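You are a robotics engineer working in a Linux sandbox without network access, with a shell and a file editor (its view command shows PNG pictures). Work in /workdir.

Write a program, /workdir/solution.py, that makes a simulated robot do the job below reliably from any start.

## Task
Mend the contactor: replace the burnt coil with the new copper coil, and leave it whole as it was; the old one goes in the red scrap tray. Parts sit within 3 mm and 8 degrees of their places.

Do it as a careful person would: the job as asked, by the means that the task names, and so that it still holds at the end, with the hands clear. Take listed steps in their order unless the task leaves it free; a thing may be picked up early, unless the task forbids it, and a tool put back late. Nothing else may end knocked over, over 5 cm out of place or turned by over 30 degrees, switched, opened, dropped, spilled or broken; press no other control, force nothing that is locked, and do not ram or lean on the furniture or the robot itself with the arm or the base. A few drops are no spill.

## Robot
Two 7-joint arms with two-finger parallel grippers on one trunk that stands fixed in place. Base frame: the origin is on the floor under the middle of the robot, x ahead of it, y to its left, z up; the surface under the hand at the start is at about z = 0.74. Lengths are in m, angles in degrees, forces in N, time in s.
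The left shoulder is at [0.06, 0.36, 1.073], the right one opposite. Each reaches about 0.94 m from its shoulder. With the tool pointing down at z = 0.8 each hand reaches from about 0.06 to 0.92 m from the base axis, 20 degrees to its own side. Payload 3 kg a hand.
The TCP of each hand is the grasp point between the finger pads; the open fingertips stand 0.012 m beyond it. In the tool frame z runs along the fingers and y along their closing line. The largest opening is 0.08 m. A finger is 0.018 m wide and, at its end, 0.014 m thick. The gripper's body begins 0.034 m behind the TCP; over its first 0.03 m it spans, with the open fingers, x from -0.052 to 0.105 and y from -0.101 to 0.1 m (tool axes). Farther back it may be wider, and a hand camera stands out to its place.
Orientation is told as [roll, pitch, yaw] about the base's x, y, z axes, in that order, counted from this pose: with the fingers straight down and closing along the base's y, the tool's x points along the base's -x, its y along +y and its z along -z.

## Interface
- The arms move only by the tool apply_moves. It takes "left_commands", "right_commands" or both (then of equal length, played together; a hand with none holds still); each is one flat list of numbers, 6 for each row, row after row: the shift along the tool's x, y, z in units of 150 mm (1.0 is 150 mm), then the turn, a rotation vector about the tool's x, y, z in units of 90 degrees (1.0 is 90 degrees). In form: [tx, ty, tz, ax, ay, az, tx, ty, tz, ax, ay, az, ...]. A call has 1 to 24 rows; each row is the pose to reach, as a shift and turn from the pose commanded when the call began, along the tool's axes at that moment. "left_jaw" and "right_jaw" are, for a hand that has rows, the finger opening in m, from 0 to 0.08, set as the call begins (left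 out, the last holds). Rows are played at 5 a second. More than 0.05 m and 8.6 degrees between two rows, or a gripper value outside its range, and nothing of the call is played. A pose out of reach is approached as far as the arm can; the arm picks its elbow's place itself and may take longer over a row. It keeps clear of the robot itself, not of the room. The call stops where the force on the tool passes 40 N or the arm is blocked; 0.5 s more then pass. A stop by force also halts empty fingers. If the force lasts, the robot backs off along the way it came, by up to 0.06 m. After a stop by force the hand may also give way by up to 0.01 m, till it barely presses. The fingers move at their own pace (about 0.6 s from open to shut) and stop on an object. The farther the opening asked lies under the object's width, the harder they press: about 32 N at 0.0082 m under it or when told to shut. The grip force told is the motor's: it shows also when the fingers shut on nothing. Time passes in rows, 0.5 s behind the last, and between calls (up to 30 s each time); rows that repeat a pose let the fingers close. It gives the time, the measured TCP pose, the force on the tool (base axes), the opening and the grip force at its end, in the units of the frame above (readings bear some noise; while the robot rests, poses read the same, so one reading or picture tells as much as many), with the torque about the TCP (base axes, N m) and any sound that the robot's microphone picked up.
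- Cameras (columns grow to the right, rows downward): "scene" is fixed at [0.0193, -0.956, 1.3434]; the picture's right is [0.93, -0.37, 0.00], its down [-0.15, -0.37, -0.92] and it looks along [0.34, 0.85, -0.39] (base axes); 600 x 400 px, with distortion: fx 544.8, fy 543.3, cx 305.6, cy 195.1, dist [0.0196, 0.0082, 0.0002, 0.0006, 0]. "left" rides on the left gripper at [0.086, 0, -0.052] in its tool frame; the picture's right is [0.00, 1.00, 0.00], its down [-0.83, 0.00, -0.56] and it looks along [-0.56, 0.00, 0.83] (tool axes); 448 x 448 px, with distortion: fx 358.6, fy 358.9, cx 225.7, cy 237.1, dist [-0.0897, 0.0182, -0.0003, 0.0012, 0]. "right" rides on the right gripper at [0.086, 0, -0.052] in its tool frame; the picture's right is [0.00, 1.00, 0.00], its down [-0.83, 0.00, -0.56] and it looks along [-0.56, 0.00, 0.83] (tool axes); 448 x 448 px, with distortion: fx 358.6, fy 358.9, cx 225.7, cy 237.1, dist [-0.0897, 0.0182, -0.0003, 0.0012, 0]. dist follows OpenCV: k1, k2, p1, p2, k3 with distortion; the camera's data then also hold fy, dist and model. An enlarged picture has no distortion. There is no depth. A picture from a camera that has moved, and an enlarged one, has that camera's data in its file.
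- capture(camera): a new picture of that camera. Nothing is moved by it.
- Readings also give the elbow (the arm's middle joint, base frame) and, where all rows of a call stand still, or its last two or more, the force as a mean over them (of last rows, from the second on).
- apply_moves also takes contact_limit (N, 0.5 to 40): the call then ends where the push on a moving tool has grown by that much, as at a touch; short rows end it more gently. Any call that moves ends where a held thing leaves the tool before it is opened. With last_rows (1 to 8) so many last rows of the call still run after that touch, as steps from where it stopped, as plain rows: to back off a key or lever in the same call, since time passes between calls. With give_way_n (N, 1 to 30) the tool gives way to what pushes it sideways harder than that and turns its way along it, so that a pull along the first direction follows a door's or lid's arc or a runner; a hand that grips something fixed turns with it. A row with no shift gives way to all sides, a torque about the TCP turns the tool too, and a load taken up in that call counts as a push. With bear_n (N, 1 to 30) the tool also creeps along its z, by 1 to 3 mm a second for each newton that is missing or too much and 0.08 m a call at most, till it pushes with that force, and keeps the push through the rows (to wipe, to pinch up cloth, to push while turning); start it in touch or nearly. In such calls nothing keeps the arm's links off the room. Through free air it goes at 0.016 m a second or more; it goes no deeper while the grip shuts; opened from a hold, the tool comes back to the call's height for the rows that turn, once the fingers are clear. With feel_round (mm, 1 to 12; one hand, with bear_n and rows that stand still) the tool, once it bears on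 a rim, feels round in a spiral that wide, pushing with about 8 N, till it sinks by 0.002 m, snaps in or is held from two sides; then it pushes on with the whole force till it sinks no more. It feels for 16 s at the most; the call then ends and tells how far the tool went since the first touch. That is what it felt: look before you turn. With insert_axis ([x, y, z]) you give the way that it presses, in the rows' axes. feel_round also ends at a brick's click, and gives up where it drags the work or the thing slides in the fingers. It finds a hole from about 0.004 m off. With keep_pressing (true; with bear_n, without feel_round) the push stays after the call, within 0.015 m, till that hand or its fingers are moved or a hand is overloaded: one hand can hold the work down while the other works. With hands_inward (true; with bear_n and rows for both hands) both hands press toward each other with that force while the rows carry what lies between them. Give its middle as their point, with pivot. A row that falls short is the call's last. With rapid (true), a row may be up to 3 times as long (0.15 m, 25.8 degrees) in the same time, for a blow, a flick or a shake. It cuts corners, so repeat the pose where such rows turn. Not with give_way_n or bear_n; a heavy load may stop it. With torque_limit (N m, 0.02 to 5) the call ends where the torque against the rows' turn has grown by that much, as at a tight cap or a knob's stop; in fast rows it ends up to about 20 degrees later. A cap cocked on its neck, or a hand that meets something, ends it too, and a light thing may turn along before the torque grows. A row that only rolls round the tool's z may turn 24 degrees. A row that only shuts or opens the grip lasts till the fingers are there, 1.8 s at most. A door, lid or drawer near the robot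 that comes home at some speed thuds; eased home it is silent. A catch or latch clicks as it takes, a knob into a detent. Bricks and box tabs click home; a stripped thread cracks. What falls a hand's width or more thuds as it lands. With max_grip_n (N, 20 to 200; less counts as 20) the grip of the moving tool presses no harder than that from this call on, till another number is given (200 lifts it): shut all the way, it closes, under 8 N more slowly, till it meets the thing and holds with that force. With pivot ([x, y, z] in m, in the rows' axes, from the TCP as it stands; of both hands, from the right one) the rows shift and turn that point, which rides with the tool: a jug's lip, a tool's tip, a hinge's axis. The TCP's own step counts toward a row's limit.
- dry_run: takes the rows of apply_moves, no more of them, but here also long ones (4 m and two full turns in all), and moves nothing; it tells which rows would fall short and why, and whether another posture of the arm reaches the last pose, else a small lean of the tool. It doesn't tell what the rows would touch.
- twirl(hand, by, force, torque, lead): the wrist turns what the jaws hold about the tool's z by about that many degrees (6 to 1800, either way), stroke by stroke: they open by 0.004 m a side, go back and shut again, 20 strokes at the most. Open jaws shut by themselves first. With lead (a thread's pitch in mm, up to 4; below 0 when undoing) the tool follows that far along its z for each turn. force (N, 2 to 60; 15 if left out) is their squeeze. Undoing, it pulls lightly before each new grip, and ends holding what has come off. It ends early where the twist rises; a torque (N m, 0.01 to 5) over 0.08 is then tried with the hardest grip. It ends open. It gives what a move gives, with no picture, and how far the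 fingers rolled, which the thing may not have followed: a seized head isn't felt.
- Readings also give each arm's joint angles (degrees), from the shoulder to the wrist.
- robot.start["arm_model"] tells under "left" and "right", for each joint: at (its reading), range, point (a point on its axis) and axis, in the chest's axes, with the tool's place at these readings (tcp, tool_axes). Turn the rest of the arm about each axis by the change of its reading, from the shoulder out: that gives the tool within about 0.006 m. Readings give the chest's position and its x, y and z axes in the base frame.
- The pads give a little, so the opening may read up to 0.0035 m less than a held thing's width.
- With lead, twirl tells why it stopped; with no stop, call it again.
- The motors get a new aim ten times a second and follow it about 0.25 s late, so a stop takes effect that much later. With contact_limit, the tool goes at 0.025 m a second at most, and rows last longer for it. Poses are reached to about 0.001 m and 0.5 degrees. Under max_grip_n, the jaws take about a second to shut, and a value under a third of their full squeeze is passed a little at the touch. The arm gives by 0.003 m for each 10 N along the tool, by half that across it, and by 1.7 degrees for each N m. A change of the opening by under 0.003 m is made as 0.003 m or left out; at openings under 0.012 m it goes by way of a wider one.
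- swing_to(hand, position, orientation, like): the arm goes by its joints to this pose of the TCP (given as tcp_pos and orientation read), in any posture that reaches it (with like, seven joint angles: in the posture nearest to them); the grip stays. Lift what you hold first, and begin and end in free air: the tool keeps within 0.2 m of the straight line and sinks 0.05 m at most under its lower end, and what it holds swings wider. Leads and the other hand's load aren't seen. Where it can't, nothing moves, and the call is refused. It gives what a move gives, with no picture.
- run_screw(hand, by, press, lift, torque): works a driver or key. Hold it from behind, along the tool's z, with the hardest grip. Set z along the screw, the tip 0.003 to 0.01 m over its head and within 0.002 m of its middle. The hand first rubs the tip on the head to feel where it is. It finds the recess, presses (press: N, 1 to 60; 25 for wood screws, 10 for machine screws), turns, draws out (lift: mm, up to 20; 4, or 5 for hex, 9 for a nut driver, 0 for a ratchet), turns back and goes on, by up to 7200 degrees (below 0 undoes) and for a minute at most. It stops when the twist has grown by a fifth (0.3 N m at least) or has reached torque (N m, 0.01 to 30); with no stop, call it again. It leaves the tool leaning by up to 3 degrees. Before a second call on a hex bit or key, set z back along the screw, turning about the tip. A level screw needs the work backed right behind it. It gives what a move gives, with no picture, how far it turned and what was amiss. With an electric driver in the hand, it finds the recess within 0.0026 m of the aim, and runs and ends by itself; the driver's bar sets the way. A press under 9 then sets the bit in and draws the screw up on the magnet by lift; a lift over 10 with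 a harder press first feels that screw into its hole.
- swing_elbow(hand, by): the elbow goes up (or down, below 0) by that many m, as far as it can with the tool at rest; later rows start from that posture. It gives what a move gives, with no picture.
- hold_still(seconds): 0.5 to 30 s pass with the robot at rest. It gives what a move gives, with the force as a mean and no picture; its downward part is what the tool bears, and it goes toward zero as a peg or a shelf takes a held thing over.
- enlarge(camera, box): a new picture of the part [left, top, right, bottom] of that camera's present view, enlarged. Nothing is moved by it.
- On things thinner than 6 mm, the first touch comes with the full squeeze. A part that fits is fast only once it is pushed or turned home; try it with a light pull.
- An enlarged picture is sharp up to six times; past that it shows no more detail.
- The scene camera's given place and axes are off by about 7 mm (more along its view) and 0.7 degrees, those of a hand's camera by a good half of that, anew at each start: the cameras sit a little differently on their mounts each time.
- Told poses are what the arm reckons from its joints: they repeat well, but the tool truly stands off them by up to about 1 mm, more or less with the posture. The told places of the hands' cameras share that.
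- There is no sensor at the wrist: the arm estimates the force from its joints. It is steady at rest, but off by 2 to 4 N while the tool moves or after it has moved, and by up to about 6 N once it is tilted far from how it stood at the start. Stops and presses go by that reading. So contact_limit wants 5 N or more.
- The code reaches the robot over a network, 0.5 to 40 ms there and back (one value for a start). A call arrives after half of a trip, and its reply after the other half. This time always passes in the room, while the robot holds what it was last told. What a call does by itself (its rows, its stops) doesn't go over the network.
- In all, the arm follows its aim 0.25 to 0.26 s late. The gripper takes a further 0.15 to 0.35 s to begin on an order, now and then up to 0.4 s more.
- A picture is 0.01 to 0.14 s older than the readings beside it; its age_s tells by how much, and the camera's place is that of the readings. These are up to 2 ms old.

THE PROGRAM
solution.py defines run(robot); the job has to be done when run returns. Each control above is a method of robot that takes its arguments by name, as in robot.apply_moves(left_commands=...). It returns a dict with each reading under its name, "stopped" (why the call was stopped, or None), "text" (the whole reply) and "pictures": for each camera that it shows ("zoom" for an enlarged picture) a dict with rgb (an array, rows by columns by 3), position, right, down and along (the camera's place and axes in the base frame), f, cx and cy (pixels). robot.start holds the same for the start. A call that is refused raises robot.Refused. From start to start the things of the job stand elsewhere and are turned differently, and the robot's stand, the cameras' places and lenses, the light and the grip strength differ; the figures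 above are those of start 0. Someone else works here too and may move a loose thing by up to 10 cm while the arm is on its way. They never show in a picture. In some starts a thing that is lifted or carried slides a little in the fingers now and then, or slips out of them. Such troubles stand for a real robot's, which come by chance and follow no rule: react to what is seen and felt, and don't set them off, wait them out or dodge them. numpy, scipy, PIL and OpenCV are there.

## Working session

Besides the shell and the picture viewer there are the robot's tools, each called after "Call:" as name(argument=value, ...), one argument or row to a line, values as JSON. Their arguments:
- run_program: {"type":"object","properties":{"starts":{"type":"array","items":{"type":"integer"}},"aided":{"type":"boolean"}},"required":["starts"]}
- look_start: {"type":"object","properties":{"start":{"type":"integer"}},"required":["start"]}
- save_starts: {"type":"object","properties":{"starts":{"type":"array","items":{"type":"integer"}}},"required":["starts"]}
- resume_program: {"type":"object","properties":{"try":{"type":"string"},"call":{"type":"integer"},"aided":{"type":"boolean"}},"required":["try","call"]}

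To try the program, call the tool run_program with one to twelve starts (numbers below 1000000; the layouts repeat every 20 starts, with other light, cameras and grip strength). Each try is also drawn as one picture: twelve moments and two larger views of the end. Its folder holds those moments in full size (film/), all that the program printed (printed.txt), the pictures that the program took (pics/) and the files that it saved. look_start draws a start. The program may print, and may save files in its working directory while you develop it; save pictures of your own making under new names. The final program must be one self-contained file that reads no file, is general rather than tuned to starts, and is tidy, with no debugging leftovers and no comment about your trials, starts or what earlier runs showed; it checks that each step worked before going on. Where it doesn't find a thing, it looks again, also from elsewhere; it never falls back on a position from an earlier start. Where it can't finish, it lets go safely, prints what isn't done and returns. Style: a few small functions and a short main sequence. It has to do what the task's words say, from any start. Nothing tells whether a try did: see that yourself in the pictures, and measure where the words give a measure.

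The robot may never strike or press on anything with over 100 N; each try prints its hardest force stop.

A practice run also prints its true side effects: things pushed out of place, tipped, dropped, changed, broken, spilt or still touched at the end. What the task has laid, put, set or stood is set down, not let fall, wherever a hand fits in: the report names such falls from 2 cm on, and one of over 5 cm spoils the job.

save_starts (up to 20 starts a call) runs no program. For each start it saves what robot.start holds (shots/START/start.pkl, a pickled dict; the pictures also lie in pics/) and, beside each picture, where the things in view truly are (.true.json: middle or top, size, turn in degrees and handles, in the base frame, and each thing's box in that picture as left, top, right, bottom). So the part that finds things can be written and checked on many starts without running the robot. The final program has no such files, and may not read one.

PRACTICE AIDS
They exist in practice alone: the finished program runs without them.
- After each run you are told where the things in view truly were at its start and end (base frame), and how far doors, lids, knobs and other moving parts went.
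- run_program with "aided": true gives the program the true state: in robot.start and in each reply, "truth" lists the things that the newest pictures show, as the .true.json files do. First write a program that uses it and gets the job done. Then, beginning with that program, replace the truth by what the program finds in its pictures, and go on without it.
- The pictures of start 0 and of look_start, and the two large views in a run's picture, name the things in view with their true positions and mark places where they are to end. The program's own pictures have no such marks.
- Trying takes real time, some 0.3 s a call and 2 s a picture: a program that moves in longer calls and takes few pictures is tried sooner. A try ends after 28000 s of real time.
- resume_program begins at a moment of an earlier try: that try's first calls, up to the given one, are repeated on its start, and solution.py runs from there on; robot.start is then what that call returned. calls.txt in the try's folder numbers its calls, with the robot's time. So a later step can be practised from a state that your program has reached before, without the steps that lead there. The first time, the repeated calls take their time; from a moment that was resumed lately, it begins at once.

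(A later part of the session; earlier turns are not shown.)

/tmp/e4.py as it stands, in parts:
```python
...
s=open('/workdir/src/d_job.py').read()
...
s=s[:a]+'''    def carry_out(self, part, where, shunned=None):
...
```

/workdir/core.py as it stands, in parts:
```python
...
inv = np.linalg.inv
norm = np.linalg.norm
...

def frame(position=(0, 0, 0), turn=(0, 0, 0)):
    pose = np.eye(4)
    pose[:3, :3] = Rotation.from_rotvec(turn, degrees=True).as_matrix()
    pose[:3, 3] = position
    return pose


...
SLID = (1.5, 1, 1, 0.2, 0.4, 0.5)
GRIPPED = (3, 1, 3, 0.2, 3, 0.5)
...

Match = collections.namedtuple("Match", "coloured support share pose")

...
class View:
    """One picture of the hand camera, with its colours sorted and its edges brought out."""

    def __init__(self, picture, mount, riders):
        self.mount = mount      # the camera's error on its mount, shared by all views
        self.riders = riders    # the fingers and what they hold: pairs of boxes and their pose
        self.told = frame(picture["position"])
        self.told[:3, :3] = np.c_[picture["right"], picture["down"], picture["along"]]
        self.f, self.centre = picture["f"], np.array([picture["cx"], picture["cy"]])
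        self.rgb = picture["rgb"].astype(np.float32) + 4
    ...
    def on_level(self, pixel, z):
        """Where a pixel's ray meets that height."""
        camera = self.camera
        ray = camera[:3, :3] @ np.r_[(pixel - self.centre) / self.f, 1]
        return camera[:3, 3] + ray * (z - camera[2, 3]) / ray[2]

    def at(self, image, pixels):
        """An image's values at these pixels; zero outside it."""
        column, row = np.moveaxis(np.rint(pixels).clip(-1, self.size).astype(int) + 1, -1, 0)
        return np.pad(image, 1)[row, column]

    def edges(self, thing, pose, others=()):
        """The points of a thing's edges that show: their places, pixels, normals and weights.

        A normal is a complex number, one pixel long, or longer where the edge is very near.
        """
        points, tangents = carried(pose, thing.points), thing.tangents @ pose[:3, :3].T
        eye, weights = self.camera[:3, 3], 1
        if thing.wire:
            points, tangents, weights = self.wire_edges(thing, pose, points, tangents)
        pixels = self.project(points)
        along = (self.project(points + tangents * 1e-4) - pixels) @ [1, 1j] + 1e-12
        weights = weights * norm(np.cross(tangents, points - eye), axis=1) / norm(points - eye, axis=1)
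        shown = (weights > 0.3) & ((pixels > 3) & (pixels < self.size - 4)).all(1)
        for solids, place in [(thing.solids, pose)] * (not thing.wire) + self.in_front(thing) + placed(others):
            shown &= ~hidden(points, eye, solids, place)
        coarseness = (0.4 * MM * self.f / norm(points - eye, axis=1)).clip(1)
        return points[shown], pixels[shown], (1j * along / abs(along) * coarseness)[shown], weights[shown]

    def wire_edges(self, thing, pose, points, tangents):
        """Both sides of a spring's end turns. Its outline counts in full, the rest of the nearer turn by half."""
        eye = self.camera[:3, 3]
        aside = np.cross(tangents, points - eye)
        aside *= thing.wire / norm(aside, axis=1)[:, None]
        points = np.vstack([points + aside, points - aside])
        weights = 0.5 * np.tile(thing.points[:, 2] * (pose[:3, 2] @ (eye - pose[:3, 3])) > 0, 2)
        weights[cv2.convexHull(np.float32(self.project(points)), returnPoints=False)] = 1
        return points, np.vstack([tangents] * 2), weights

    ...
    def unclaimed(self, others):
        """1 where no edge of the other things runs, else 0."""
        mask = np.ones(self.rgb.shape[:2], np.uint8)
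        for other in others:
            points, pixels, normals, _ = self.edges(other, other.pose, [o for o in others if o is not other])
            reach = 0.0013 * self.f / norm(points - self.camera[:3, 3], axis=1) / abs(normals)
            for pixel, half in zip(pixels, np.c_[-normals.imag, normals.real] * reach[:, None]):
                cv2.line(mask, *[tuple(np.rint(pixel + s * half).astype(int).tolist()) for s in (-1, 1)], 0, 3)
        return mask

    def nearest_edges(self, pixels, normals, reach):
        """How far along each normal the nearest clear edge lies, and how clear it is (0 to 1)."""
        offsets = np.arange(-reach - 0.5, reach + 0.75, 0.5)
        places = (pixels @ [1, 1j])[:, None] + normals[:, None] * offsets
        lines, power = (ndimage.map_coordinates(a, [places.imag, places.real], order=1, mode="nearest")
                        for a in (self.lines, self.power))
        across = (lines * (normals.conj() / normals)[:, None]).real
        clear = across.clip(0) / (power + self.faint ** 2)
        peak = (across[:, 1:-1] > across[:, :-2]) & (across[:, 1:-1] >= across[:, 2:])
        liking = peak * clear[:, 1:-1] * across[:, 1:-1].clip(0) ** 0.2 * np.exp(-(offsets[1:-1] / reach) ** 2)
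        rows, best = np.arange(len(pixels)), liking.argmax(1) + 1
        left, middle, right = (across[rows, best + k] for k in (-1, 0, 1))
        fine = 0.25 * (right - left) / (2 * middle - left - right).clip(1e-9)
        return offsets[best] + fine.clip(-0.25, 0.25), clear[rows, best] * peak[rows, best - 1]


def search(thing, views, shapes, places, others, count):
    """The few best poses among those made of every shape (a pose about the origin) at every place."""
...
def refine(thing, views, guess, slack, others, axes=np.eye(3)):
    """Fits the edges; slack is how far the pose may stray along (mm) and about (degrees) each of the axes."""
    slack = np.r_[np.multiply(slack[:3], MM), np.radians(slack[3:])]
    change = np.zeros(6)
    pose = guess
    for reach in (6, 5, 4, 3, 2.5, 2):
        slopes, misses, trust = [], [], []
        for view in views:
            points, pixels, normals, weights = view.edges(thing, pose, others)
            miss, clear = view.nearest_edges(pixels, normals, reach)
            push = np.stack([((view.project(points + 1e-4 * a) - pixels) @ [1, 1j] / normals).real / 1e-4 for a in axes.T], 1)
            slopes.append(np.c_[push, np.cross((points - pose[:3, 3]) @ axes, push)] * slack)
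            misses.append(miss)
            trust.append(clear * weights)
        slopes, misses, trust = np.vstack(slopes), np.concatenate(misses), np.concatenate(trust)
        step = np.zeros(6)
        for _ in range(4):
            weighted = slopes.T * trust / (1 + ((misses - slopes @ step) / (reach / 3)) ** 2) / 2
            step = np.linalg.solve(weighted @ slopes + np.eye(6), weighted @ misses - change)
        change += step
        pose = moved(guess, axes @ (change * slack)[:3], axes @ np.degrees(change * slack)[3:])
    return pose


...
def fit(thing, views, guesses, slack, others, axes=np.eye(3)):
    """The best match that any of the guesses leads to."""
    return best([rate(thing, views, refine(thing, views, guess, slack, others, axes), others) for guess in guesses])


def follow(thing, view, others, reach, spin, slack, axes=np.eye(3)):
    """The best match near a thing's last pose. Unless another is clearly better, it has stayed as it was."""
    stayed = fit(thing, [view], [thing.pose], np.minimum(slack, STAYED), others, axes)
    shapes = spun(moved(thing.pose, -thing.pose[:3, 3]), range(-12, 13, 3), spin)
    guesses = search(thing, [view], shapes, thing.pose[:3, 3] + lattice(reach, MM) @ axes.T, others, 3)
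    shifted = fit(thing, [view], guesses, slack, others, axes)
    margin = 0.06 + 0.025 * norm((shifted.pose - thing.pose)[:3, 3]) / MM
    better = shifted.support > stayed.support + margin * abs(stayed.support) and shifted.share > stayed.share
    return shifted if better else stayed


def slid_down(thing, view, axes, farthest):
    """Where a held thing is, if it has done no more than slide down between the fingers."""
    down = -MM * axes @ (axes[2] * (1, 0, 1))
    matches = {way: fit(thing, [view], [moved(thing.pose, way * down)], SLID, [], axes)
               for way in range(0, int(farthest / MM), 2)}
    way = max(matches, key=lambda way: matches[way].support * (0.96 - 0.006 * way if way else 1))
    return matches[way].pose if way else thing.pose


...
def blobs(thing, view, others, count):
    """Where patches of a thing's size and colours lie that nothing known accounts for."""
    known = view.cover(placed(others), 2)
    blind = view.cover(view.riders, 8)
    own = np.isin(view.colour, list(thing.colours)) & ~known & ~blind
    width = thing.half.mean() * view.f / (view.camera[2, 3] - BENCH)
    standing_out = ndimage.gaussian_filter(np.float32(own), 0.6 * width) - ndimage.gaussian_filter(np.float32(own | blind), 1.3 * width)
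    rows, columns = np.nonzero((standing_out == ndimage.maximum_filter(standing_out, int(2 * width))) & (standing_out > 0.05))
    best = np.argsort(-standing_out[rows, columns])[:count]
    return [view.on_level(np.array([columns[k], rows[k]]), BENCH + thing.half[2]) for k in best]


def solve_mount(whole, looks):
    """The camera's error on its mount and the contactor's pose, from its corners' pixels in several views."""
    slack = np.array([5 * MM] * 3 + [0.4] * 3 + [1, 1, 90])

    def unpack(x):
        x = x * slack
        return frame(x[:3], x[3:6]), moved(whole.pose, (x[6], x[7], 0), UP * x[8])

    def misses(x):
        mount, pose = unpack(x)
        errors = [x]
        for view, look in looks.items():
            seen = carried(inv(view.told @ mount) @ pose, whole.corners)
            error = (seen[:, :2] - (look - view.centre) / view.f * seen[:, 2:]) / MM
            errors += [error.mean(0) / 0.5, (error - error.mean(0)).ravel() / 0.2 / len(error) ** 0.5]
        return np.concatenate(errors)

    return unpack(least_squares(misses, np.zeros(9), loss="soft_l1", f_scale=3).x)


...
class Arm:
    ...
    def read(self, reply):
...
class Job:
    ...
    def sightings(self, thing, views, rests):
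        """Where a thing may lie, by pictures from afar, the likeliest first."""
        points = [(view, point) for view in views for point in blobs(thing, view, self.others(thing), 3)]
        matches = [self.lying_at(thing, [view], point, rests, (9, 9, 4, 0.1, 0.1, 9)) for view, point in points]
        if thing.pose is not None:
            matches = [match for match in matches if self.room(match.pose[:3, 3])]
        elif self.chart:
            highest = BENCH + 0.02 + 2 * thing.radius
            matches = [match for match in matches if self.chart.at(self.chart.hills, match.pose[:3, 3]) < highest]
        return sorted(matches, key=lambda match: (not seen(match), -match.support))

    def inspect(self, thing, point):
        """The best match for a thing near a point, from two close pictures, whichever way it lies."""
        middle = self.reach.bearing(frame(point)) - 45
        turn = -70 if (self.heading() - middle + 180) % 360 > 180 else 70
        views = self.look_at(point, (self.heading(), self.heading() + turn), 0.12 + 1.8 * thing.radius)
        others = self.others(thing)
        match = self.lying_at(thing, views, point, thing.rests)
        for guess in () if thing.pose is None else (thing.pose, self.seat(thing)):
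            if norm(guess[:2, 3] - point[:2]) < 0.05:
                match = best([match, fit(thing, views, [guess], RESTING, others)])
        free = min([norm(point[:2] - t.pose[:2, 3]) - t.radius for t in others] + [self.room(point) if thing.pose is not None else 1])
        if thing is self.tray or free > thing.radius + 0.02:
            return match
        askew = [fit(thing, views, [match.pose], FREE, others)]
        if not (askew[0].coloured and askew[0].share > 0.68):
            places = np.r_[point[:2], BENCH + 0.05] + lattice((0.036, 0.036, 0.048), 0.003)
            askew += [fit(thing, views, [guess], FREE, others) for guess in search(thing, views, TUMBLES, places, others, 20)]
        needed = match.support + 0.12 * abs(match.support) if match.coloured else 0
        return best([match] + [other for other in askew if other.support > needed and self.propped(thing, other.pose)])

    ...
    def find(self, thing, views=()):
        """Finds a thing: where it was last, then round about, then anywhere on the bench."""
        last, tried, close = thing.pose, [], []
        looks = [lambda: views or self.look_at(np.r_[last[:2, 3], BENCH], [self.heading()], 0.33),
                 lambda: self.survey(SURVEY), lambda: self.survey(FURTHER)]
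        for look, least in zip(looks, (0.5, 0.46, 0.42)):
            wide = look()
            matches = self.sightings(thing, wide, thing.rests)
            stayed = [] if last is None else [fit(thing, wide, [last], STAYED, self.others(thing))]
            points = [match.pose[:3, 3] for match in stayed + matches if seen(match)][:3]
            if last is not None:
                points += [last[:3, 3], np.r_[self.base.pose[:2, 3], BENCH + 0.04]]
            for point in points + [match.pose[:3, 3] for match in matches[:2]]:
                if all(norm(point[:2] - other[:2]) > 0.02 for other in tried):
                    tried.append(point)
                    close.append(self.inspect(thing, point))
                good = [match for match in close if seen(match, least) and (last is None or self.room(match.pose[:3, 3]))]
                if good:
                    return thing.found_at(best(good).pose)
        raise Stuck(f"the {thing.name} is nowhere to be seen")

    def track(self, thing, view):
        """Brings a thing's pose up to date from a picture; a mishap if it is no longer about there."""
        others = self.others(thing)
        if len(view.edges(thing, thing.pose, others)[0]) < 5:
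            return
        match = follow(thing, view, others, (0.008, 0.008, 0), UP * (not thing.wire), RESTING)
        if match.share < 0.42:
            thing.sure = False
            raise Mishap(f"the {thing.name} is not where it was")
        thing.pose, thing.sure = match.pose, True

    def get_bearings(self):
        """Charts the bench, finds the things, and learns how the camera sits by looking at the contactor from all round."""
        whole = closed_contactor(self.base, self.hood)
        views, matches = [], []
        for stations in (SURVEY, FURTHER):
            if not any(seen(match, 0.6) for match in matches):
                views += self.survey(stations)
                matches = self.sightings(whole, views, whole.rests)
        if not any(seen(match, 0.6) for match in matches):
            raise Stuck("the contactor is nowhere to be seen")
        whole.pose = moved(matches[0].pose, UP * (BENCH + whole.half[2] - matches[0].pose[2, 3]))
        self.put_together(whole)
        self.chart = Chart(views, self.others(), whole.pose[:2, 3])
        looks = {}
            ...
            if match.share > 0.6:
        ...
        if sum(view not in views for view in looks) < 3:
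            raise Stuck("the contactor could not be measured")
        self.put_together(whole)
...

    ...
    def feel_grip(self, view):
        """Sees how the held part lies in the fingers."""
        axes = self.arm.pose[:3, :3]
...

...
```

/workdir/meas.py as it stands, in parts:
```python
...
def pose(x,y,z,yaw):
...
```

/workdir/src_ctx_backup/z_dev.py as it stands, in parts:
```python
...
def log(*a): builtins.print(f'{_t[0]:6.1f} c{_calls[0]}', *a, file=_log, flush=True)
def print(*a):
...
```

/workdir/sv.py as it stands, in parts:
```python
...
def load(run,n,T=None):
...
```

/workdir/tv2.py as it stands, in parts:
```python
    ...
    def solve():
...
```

```bash
cd /workdir && cat > tmp_v.py <<'E'
from sv import *
E
sed -n 30,60p sv.py; cat off.py
```

```text
def pp(T): return f'{np.round(T[:3,3]*1000,1).tolist()} yaw {yaw_of(T):.1f} tilt {tilt(T):.1f}'
if __name__=='__main__':
    flags=[a for a in sys.argv[1:] if a.startswith('-')]; args=[a for a in sys.argv[1:] if not a.startswith('-')]
    ims=[]; run=None; todo=[]
    for a in args:
        if '_' in a: run=a
        else: todo.append((run,int(a)))
    size=600 if len(todo)<=2 else 448 if len(todo)<=6 else 336
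    for run,n in todo:
        v=load(run,n); ims.append(draw(v,[] if '-p' in flags else allitems(v),size,f'{run} v{n}'))
        if '-c' in flags: ims.append(cv2.resize(PAL[v.colour][::-1,::-1],(size,size)))
    sheet(ims,min(len(ims),3 if size==448 and '-c' not in flags else 4))
from sv import *
import re
class FakeRobot:
    def __init__(s,start): s.start=pickle.load(open(f'shots/{start%20}/start.pkl','rb'))
def job_at(run,n):
    """A Job in the state it had at view n."""
    j=Job(FakeRobot(int(re.search(r'start(\d+)',rundir(run)).group(1))))
    d=pickle.load(open(f'{rundir(run)}/v{n:03d}.pkl','rb'))
    for t in j.things: t.pose=d['poses'][t.name]; t.sure=True
    j.mount[:]=d['mount']; j.tint=d['tint']; j.arm.aim=j.arm.pose=d['tool']; j.arm.gap=d['gap']
    j.views=[load(run,k) for k in range(3)]
    for v in j.views: v.mount=j.mount
    return j
def first_full(run):
    return next(k for k in range(11,40) if all(p is not None for p in pickle.load(open(f'{rundir(run)}/v{k:03d}.pkl','rb'))['poses'].values()))
def charted(run,n):
    n=max(n,first_full(run)); j=job_at(run,n); d=pickle.load(open(f'{rundir(run)}/v{first_full(run):03d}.pkl','rb')); T=things_of(d)
    j.chart=Chart(j.views,[t for t in T.values() if t.pose is not None],j.base.pose[:2,3]); return j
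def show_ground(j,extra=()):
    g=Ground(j.chart,j.others()); im=cv2.applyColorMap(np.uint8(((g.heights-BENCH)/0.15).clip(0,1)*255),cv2.COLORMAP_JET)
    for p in extra:
        for i,k in j.chart.index(p): im[i,k]=255
    cv2.imwrite('pics/m.png',cv2.resize(im[::-1,::-1],None,fx=2,fy=2,interpolation=0))
```

```bash
cd /workdir && python sv.py 031_start105 56 57 58 62 63 53
```

```text
(no output)
```

View /workdir/pics/m.png

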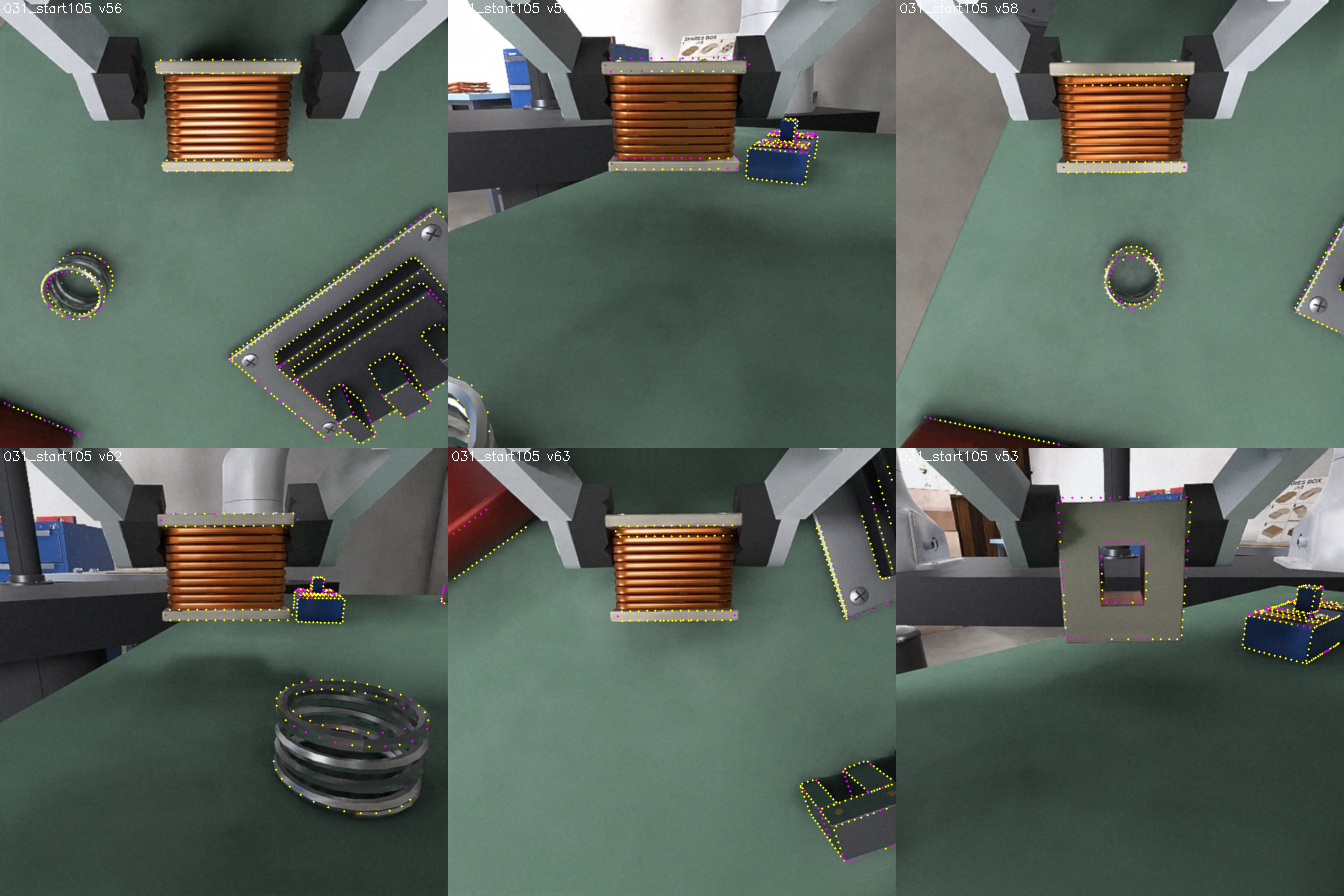

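```bash
cd /workdir && cat > tmp_s.py <<'E'
import glob,re,numpy as np,collections
rows=[]
for r in sorted(glob.glob('runs/02[2-9]_*')+glob.glob('runs/03*')):
    try: L=open(r+'/log.txt').read().split('\n')
    except: continue
    cost=0
    for l in L:
        m=re.search(r'PLAN .* cost ([\d.]+)',l)
        if m: cost=float(m.group(1))
        m=re.search(r'follow v(\d+) (.*) HELD \d (\S+) (\S+) d \[(.*?)\] \[.*?\] yaw \S+ tilt (\S+) \| err \[(.*?)\] true yaw \S+ tilt (\S+)',l)
        if m:
            d=np.array(m.group(5).split(),float); e=np.array(m.group(7).split(','),float); t=float(m.group(6)); tt=float(m.group(8))
            if 'spring' in m.group(2): tt=min(tt,180-tt); t=min(t,180-t)
            rows.append((r[5:],m.group(1),m.group(2),cost,float(m.group(4)),np.linalg.norm(d),np.linalg.norm(e),t,tt))
print(len(rows))
off=lambda t: abs((t+45)%90-45)
for lean in (0,1):
    R=[x for x in rows if (x[3]>10)==lean]
    print('leaned' if lean else 'plain',len(R),'true turn>2.5:',sum(off(x[8])>2.5 for x in R),'est turn err>2.5:',sum(abs(x[7]-x[8])>2.5 for x in R),'pos err>3:',sum(x[6]>3 for x in R))
    for x in [x for x in R if off(x[8])>2.5 or abs(x[7]-x[8])>2.5 or x[6]>3][:28]: print('  ',x[:4],'share',x[4],'d %.1f err %.1f'%x[5:7],'tilt',x[7],'true',x[8])
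E
python tmp_s.py
```

```text
1139
plain 1050 true turn>2.5: 5 est turn err>2.5: 13 pos err>3: 41
   ('022_start56', '21', 'core', 0.0) share 0.74 d 5.3 err 4.5 tilt 0.2 true 1.0
   ('024_start53', '39', 'spring', 0.0) share 0.67 d 8.5 err 6.3 tilt 7.9 true 0.0
   ('024_start66', '53', 'hood', 0.0) share 0.58 d 14.1 err 2.1 tilt 4.4 true 7.0
   ('026_start83', '60', 'spring', 0.0) share 0.51 d 1.6 err 3.2 tilt 0.3 true 0.0
   ('027_start43', '74', 'hood', 0.0) share 0.27 d 13.3 err 17.0 tilt 11.1 true 0.0
   ('027_start43', '75', 'hood', 0.0) share 0.16 d 0.4 err 28.5 tilt 0.2 true 2.0
   ('027_start43', '76', 'hood', 0.0) share 0.27 d 1.3 err 18.2 tilt 0.7 true 12.0
   ('027_start43', '77', 'hood', 0.0) share 0.83 d 9.6 err 0.8 tilt 9.0 true 9.0
   ('027_start48', '79', 'hood', 0.0) share 0.31 d 0.2 err 23.0 tilt 0.2 true 1.0
   ('027_start48', '80', 'hood', 0.0) share 0.27 d 0.2 err 24.1 tilt 0.5 true 2.0
   ('027_start48', '81', 'hood', 0.0) share 0.27 d 0.3 err 24.2 tilt 0.3 true 2.0
   ('027_start48', '82', 'hood', 0.0) share 0.28 d 0.2 err 24.5 tilt 0.1 true 2.0
   ('027_start48', '83', 'hood', 0.0) share 0.27 d 0.2 err 24.5 tilt 0.4 true 2.0
   ('027_start48', '84', 'hood', 0.0) share 0.57 d 7.6 err 4.0 tilt 0.4 true 3.0
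   ('028_start41', '30', 'hood', 0.0) share 0.52 d 8.5 err 3.0 tilt 0.9 true 0.0
   ('029_start56', '103', 'hood', 0.0) share 0.31 d 0.2 err 27.1 tilt 0.2 true 0.0
   ('029_start56', '104', 'hood', 0.0) share 0.29 d 0.2 err 22.8 tilt 0.2 true 0.0
   ('029_start56', '105', 'hood', 0.0) share 0.29 d 0.0 err 22.9 tilt 0.2 true 0.0
   ('029_start56', '106', 'hood', 0.0) share 0.29 d 0.0 err 22.2 tilt 0.2 true 0.0
   ('029_start56', '107', 'hood', 0.0) share 0.29 d 0.1 err 22.6 tilt 0.3 true 0.0
   ('029_start56', '108', 'hood', 0.0) share 0.28 d 5.0 err 25.5 tilt 10.3 true 0.0
   ('029_start56', '109', 'hood', 0.0) share 0.3 d 0.1 err 22.3 tilt 0.5 true 0.0
   ('029_start56', '110', 'hood', 0.0) share 0.28 d 4.1 err 26.2 tilt 9.7 true 0.0
   ('029_start56', '111', 'hood', 0.0) share 0.28 d 4.1 err 26.4 tilt 9.7 true 0.0
   ('029_start56', '112', 'hood', 0.0) share 0.3 d 14.9 err 5.9 tilt 7.2 true 0.0
   ('029_start56', '113', 'hood', 0.0) share 0.3 d 0.1 err 22.4 tilt 0.3 true 0.0
   ('029_start56', '114', 'hood', 0.0) share 0.29 d 0.1 err 22.7 tilt 0.1 true 0.0
   ('029_start56', '115', 'hood', 0.0) share 0.28 d 0.1 err 20.8 tilt 0.3 true 0.0
leaned 89 true turn>2.5: 7 est turn err>2.5: 28 pos err>3: 17
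   ('022_start53', '82', 'hood', 34.5) share 0.89 d 0.9 err 1.2 tilt 0.3 true 180.0
   ('022_start53', '96', 'hood', 30.5) share 0.87 d 0.9 err 0.6 tilt 0.3 true 180.0
   ('022_start53', '110', 'hood', 30.5) share 0.85 d 1.0 err 0.8 tilt 0.5 true 180.0
   ('022_start53', '124', 'hood', 30.5) share 0.86 d 0.7 err 0.6 tilt 0.1 true 180.0
   ('022_start58', '38', 'new coil', 83.5) share 0.84 d 1.6 err 1.5 tilt 97.5 true 90.0
   ('022_start58', '45', 'new coil', 25.5) share 0.88 d 9.0 err 10.9 tilt 10.1 true 0.0
   ('022_start58', '46', 'new coil', 25.5) share 0.92 d 0.4 err 10.4 tilt 89.8 true 80.0
   ('022_start58', '53', 'new coil', 32.0) share 0.88 d 0.5 err 1.4 tilt 0.4 true 179.0
   ('022_start58', '60', 'new coil', 81.5) share 0.84 d 2.7 err 2.3 tilt 96.2 true 90.0
   ('023_start50', '54', 'core', 22.5) share 0.92 d 2.7 err 3.2 tilt 5.2 true 1.0
   ('023_start50', '55', 'core', 22.5) share 0.93 d 0.4 err 3.5 tilt 0.3 true 6.0
   ('023_start61', '69', 'spring', 29.5) share 0.68 d 9.9 err 8.3 tilt 12.7 true 2.0
   ('024_start58', '38', 'new coil', 72.0) share 0.95 d 0.6 err 0.3 tilt 177.2 true 180.0
   ('024_start58', '46', 'new coil', 26.0) share 0.87 d 11.3 err 11.4 tilt 8.8 true 0.0
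   ('024_start58', '47', 'new coil', 26.0) share 0.91 d 0.0 err 11.1 tilt 90.0 true 81.0
   ('024_start58', '51', 'new coil', 26.0) share 0.86 d 12.5 err 13.1 tilt 8.2 true 1.0
   ('027_start47', '44', 'new coil', 19.5) share 0.71 d 0.2 err 13.1 tilt 0.3 true 0.0
   ('027_start49', '54', 'core', 25.5) share 0.85 d 1.1 err 2.2 tilt 3.7 true 0.0
   ('028_start41', '11', 'spring', 29.5) share 0.72 d 1.6 err 2.3 tilt 0.1 true 3.0
   ('029_start52', '63', 'burnt coil', 35.0) share 0.67 d 13.0 err 19.5 tilt 104.7 true 78.0
   ('029_start54', '55', 'core', 25.5) share 0.88 d 3.2 err 0.9 tilt 4.1 true 0.0
   ('029_start54', '137', 'new coil', 17.5) share 0.88 d 1.7 err 2.4 tilt 8.2 true 0.0
   ('029_start63', '59', 'new coil', 27.5) share 0.74 d 0.4 err 10.2 tilt 0.9 true 1.0
   ('031_start105', '53', 'new coil', 70.5) share 0.81 d 0.8 err 0.9 tilt 85.7 true 90.0
   ('031_start105', '57', 'new coil', 27.5) share 0.94 d 12.3 err 12.4 tilt 14.3 true 0.0
   ('031_start105', '58', 'new coil', 27.5) share 0.94 d 0.3 err 13.0 tilt 90.0 true 75.0
   ('031_start105', '62', 'new coil', 32.0) share 0.91 d 11.2 err 11.7 tilt 9.3 true 0.0
   ('031_start105', '63', 'new coil', 32.0) share 0.9 d 0.0 err 18.8 tilt 90.2 true 81.0
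```

```bash
cd /workdir && cat > tmp_t.py <<'E'
from sv import *
import re
NAME={'hood': 'contactor hood', 'carrier': 'blue contact carrier', 'core': 'moving core', 'spring': 'return spring', 'burnt coil': 'burnt coil', 'new coil': 'copper coil'}
res=[]
for r in sorted(glob.glob('runs/02[2-9]_*')+glob.glob('runs/03*')):
    try: L=open(r+'/log.txt').read().split('\n')
    except: continue
    cost=0; fresh=False
    for l in L:
        m=re.search(r'PLAN .* cost ([\d.]+)',l)
        if m: cost=float(m.group(1))
        if 'follow' in l and 'HELD' not in l: fresh=True
        m=re.search(r'follow v(\d+) (.*) HELD',l)
        if m and cost>0 and fresh:
            fresh=False
            try: v=load(r,int(m.group(1)))
            except Exception: continue
            th=v.T[v.d['held']]; t=v.d['truth'][NAME[th.name]]; c=np.array(t['centre']); axes=v.d['tool'][:3,:3]
            p0=th.pose.copy(); p1=slid_down(th,v,axes,0.025); th.pose=p1
            p2=follow(th,v,[],(0.008,0,0.008),axes[:,1],GRIPPED,axes).pose
            p3=follow(th,v,[],(0.008,0,0.008),axes[:,1]*0,SLID,axes).pose
            e=[norm(p[:3,3]-c)*1000 for p in (p0,p1,p2,p3)]
            res.append(e)
            if max(e)>3: print(r[5:],m.group(1),th.name,cost,np.round(e,1),'true-nominal',np.round((c-p0[:3,3])*1000,1),t['tilt'])
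res=np.array(res); print(len(res),(res>3).sum(0),(res>5).sum(0))
E
OMP_NUM_THREADS=1 python tmp_t.py
```

```text
022_start58 45 new coil 25.5 [ 2.1  2.1 10.9  1.5] true-nominal [ 1.9 -0.9  0. ] 0
023_start50 54 core 22.5 [1.  1.  3.2 0.8] true-nominal [-0.6 -0.5 -0.6] 1
024_start58 46 new coil 26.0 [ 1.5 12.9 12.9 12.9] true-nominal [ 0.6 -0.5 -1.3] 0
024_start58 51 new coil 26.0 [ 1.1 13.  13.  13. ] true-nominal [ 0.7 -0.2 -0.8] 1
027_start47 44 new coil 19.5 [ 1.5 13.1 13.1 13.1] true-nominal [-0.2 -0.4 -1.5] 0
029_start52 63 burnt coil 35.0 [ 4.7  7.  19.5  6.9] true-nominal [1.4 2.9 3.4] 78
029_start54 55 core 25.5 [3.2 3.2 0.9 1.9] true-nominal [-0.7 -0.8 -3. ] 0
029_start63 59 new coil 27.5 [ 1.8 10.1 10.2 10.2] true-nominal [ 1.4 -0.6  0.8] 1
031_start105 57 new coil 27.5 [ 1.6  1.6 12.4  0.5] true-nominal [ 0.3 -1.2 -1. ] 0
031_start105 62 new coil 32.0 [ 1.6  1.6 11.6  0.8] true-nominal [-0.8 -1.4  0.4] 0
031_start105 70 new coil 34.0 [0.8 9.5 9.6 9.6] true-nominal [ 0.2 -0.5 -0.7] 1
031_start114 61 carrier 77.5 [1.4 1.4 4.6 0.9] true-nominal [-0.  -0.7 -1.2] 90
111 [ 2  7 11  6] [0 6 9 6]
```

```bash
mkdir -p /workdir/new && cd /workdir/new && cat > a_model.py <<'E'
"""Mend the contactor: take it apart, scrap the burnt coil, fit the new one and close it again.

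The left arm does the work. Things are found by fitting the edges of small box models to the
hand camera's pictures, and every move is checked against a height map of the bench. Each step
is chosen from where the things are seen to be, so a part that has slipped or has been moved is
looked for and taken up again.

Poses are 4 x 4 matrices in the base frame. Lengths are in m and angles in degrees.
"""
import collections
import functools
import itertools

import cv2
import numpy as np
from numpy.linalg import inv, norm
from scipy import ndimage
from scipy.optimize import least_squares
from scipy.spatial.transform import Rotation

BENCH = 0.74
MM = 0.001
UP = np.array([0.0, 0.0, 1.0])
SIDES = (-1, 1)


class Mishap(Exception):
    """A step did not work; look again and go on."""


class Stuck(Exception):
    """The job cannot be finished."""


# ---------------------------------------------------------------- geometry

def frame(position=(0, 0, 0), turn=(0, 0, 0)):
    pose = np.eye(4)
    pose[:3, :3] = Rotation.from_rotvec(turn, degrees=True).as_matrix()
    pose[:3, 3] = position
    return pose


def moved(pose, shift=(0, 0, 0), turn=(0, 0, 0)):
    """The pose shifted, and turned about its own origin, along the base's axes."""
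    result = frame(turn=turn) @ pose
    result[:3, 3] = pose[:3, 3] + shift
    return result


def spun(pose, angles, axis=UP):
    return [moved(pose, turn=axis * angle) for angle in angles]


def carried(pose, points):
    """Points given in a pose's axes (or in those of a stack of poses), in the base frame."""
    return points @ pose[..., :3, :3].swapaxes(-1, -2) + pose[..., None, :3, 3]


def turn_between(a, b):
    return Rotation.from_matrix(b[..., :3, :3] @ a[..., :3, :3].swapaxes(-1, -2)).as_rotvec(degrees=True)


def differ(a, b, shift, turn):
    return norm(a[:3, 3] - b[:3, 3]) > shift or norm(turn_between(a, b)) > turn


def tilt(pose):
    """How far a pose's z axis is from pointing up."""
    return np.degrees(np.arccos(pose[..., 2, 2].clip(-1, 1)))


def heading_of(tool):
    """How far a tool is turned about the vertical from closing along the base's y."""
    return np.degrees(np.arctan2(-tool[0, 1], tool[1, 1]))


def grid(*axes):
    return np.stack(np.meshgrid(*axes, indexing="ij"), -1).reshape(-1, len(axes))


def lattice(reach, step):
    """Points about the origin, out to the given reach along x, y and z."""
    return grid(*[np.arange(-round(r / step), round(r / step) + 1) * step for r in reach])


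def box(half_x, half_y, foot, top, x=0, y=0):
    """A box as its low and high corner, from sizes in mm."""
    return MM * np.array([[x - half_x, y - half_y, foot], [x + half_x, y + half_y, top]])


def corners(solid):
    return grid(*solid.T)


def skin(solids, step):
    """Points spread over the faces of boxes."""
    found = []
    for solid in solids:
        points = grid(*[np.linspace(a, b, int((b - a) / step) + 2) for a, b in solid.T])
        found.append(points[((points == solid[0]) | (points == solid[1])).any(1)])
    return np.vstack(found)


def outlines(*solids):
    """The edges of boxes, each as its two ends."""
    pairs = [pair for solid in solids for pair in itertools.combinations(np.unique(corners(solid), axis=0), 2)]
    return [(a, b) for a, b in pairs if (a != b).sum() == 1]


def circle(radius, z, x=0, y=0):
    """A level circle as short edges, from sizes in mm."""
    angles = np.linspace(0, 2 * np.pi, int(2.5 * radius) + 4)
    points = MM * np.c_[x + radius * np.cos(angles), y + radius * np.sin(angles), np.full_like(angles, z)]
    return list(zip(points, points[1:]))


def hidden(points, eye, solids, pose):
    """Which points the boxes at that pose hide from the eye."""
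    start = carried(inv(pose), points)[:, None]
    ray = carried(inv(pose), eye[None]) - start + 1e-12
    a, b = (solids[:, 0] + 1e-4 - start) / ray, (solids[:, 1] - 1e-4 - start) / ray
    return (np.minimum(a, b).max(2).clip(0) < np.maximum(a, b).min(2).clip(None, 1)).any(1)


# ---------------------------------------------------------------- the things

GREEN, BLUE, RED, COPPER, GREY = range(5)
HALF_TURN = frame(turn=(0, 0, 180))
ON_SIDE, ON_END, ON_HEAD = (0, 1, 0), (1, 0, 0), (0, 0, 1)


class Thing:
    """A rigid thing, drawn from its foot up with x along its length; its pose is that of its middle.

    colours: the least share of it that shows in each of its colours.
    solids, edges: the boxes that it fills, and the lines that show on it.
    rests: besides its foot, its own directions that can point down when it lies still.
    seat: the height of its foot over the bench when it is fitted (mm).
    grip, squeeze: the height of the TCP over its foot (mm), and the force that holds it (N).
    wire: if it is a spring, the radius of its wire (mm).
    """

    def __init__(self, name, colours, solids, edges, rests=(), seat=0, grip=0, squeeze=40, wire=0):
        solids = np.array(solids)
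        self.half = (solids[:, 1].max(0) - solids[:, 0].min(0)) / 2
        middle = self.half * UP
        self.name, self.colours, self.squeeze, self.wire = name, colours, squeeze, wire * MM
        self.solids, self.radius = solids - middle, norm(self.half[:2])
        self.corners = np.vstack([corners(solid) for solid in self.solids])
        self.seat, self.grip = seat * MM + middle[2], grip * MM - middle[2]
        points, tangents = [], []
        for a, b in edges:
            count = max(1, round(norm(b - a) / 0.0025))
            points += [a + (b - a) * (i + 0.5) / count - middle for i in range(count)]
            tangents += [(b - a) / norm(b - a)] * count
        self.points, self.tangents = np.array(points), np.array(tangents)
        self.rests = [self.resting(down) for down in ((0, 0, -1), *rests)]
        self.pose, self.sure, self.reversed = None, False, False

    def resting(self, down):
        """Its pose over the origin when it lies with that direction down."""
        rest = frame(turn=Rotation.align_vectors([-UP], [down])[0].as_rotvec(degrees=True))
        return moved(rest, -UP * carried(rest, self.corners)[:, 2].min())

    def found_at(self, pose):
        """Of the poses that look the same, takes one that lies as its rests do, and notes if that reverses it."""
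        if self.wire and pose[2, 2] < 0:
            pose = pose @ frame(turn=(180, 0, 0))
        last = np.eye(4) if self.pose is None else self.pose
        likely, other = sorted([pose, pose @ HALF_TURN], key=lambda same: norm(turn_between(same, last)))
        swap = np.rint(1.5 * likely[2, :2].sum()) > 0
        self.pose, self.sure, self.reversed = other if swap else likely, True, self.reversed != swap


def make_base():
    solids = [box(57.4, 39.4, 0, 3), box(38.7, 27.7, 3, 12), box(34, 23, 12, 19), box(6, 8, 19, 34)]
    solids += [box(4, 8, 19, 34, x=24 * s) for s in SIDES]
    return Thing("base", {GREY: 0.5}, solids, outlines(*solids))


def make_tray():
    walls = [box(1, 64, 4, 29, x=53 * s) for s in SIDES] + [box(54, 1, 4, 29, y=63 * s) for s in SIDES]
    edges = outlines(box(54.3, 64.3, 1, 1), box(54, 64, 29, 29))
    return Thing("scrap tray", {RED: 0.3}, [box(54, 64, 0, 4), *walls], edges)


def make_coil(name, colours):
    flanges = [box(17.9, 19.9, 0, 3), box(17.9, 19.9, 25, 28)]
    edges = outlines(*flanges, box(6.5, 8.5, 0, 0), box(6.5, 8.5, 28, 28))
    edges += [edge for a in SIDES for b in SIDES for edge in circle(2, 28, 14 * a, 16 * b)]
    return Thing(name, colours, [*flanges, box(16, 18, 3, 25)], edges, [ON_SIDE, ON_END, ON_HEAD], seat=19, grip=21)


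def make_spring():
    solids = [box(13, 4, 0, 14), box(4, 13, 0, 14), box(9.2, 9.2, 0, 14)]
    edges = circle(11.8, 12.9) + circle(11.8, 1.1)
    return Thing("spring", {GREY: 0.15}, solids, edges, [ON_SIDE], seat=47, grip=14, squeeze=20, wire=1)


def make_core():
    solids = [box(28, 8, 22, 34), box(6, 8, 0, 22)] + [box(4, 8, 0, 22, x=24 * s) for s in SIDES]
    return Thing("core", {GREY: 0.15}, solids, outlines(*solids), [ON_SIDE, ON_END, ON_HEAD], seat=39, grip=37)


def make_carrier():
    solids = [box(31.7, 14.9, 0, 16), box(5, 4, 16, 28)]
    marks = [box(3, 14, 17.2, 17.2, x=x) for x in (-24, -13, 13, 24)] + [box(28.5, 8.5, 0, 0)]
    on_knob = [(0, 0.68, 0.73), (0.41, 0, 0.91)]
    return Thing("carrier", {BLUE: 0.25, COPPER: 0}, solids, outlines(*solids, *marks), [ON_SIDE, ON_END, *on_knob],
                 seat=67, grip=14, squeeze=25)


def make_hood():
    shell = box(37.7, 26.7, 0, 80)
    marks = [box(35, 6, 80.4, 80.4, y=19 * s) for s in SIDES] + [box(7.5, 6.5, 80, 80), box(34.7, 23.7, 0, 0)]
    marks += [box(4.5, 0, 62.3, 72.5, x, 26.8 * s) for x in (-27, -9, 9, 27) for s in SIDES]
    return Thing("hood", {GREY: 0.6}, [shell], outlines(shell, *marks), [ON_SIDE, ON_END, ON_HEAD], seat=12, grip=63)


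def make_contactor(base, hood):
    """The base and the hood as one thing."""
    solids = [*(base.solids[:2] + base.half * UP), *(hood.solids + hood.seat * UP)]
    marks = [box(35, 6, 92.4, 92.4, y=19 * s) for s in SIDES] + [box(7.5, 6.5, 92, 92)]
    return Thing("contactor", {GREY: 0.6, BLUE: 0.002}, solids, outlines(*solids, *marks))


def placed(things):
    return [(thing.solids, thing.pose) for thing in things]


# The tool with its fingers straight down; the place of its camera; and points on the hand's body and that camera.
DOWN = frame(turn=(0, 180, 0))
LENS, SIGHT = np.array([0.086, 0, -0.052]), np.array([-0.56, 0, 0.83])
HAND = np.vstack([
    skin([box(21, 102, -50, -34), box(32, 102, -105, -50), box(10, 102, -115, -60, x=-42),
          box(55, 55, -230, -105), box(45, 85, -150, -110, x=45)], 0.012),
    MM * np.array([[x, y, z] for x, z in ((98, -50), (105, -68), (87, -52), (76, -58), (62, -72), (46, -82))
                   for y in (-13, 0, 13)])])


def fingers(gap):
    """The two fingers as boxes in the tool's axes."""
    half = gap / 2 / MM
    return np.array([solid for s in SIDES
                     for solid in (box(9, 7, -7, 12, y=s * (half + 7)), box(11, 13, -36, -7, y=s * (half + 14)))])


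def opening(width):
    """How wide to open the fingers round something that wide."""
    return min(0.08, width + 0.014)

E
cat > b_see.py <<'E'

# ---------------------------------------------------------------- pictures

# How far a fit may stray: mm along, and degrees about, three axes.
STAYED = (1.5, 1.5, 0.4, 0.2, 0.4, 3)
RESTING = (9, 9, 0.2, 0.1, 0.1, 9)
FROM_AFAR = (9, 9, 4, 0.1, 0.1, 9)
UNCALIBRATED = (9, 9, 9, 1, 1, 3)
SLID = (1.5, 1, 1, 0.2, 0.4, 0.5)
GRIPPED = (3, 1, 3, 0.2, 3, 0.5)
FREE = (9, 9, 9, 15, 15, 15)

# Turns some 20 degrees apart, for a part that lies askew; half a turn about its z is the same.
TUMBLES = [frame(turn=UP * yaw) @ frame(turn=(lean, 0, 0)) @ frame(turn=UP * spin)
           for lean in range(0, 181, 18)
           for yaw in np.linspace(0, 360, 1 + int(19 * np.sin(np.radians(lean))), endpoint=False)
           for spin in range(0, 180, 18)]

# Whether a thing's colours show at a pose, how much edge speaks for it, and what share of its edges.
Match = collections.namedtuple("Match", "coloured support share pose")


class View:
    """One picture of the hand camera, with its colours sorted and its edges brought out."""

    def __init__(self, picture, mount, riders):
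        self.mount = mount      # the camera's error on its mount, shared by all views
        self.riders = riders    # the fingers and what they hold: pairs of boxes and their pose
        self.told = frame(picture["position"])
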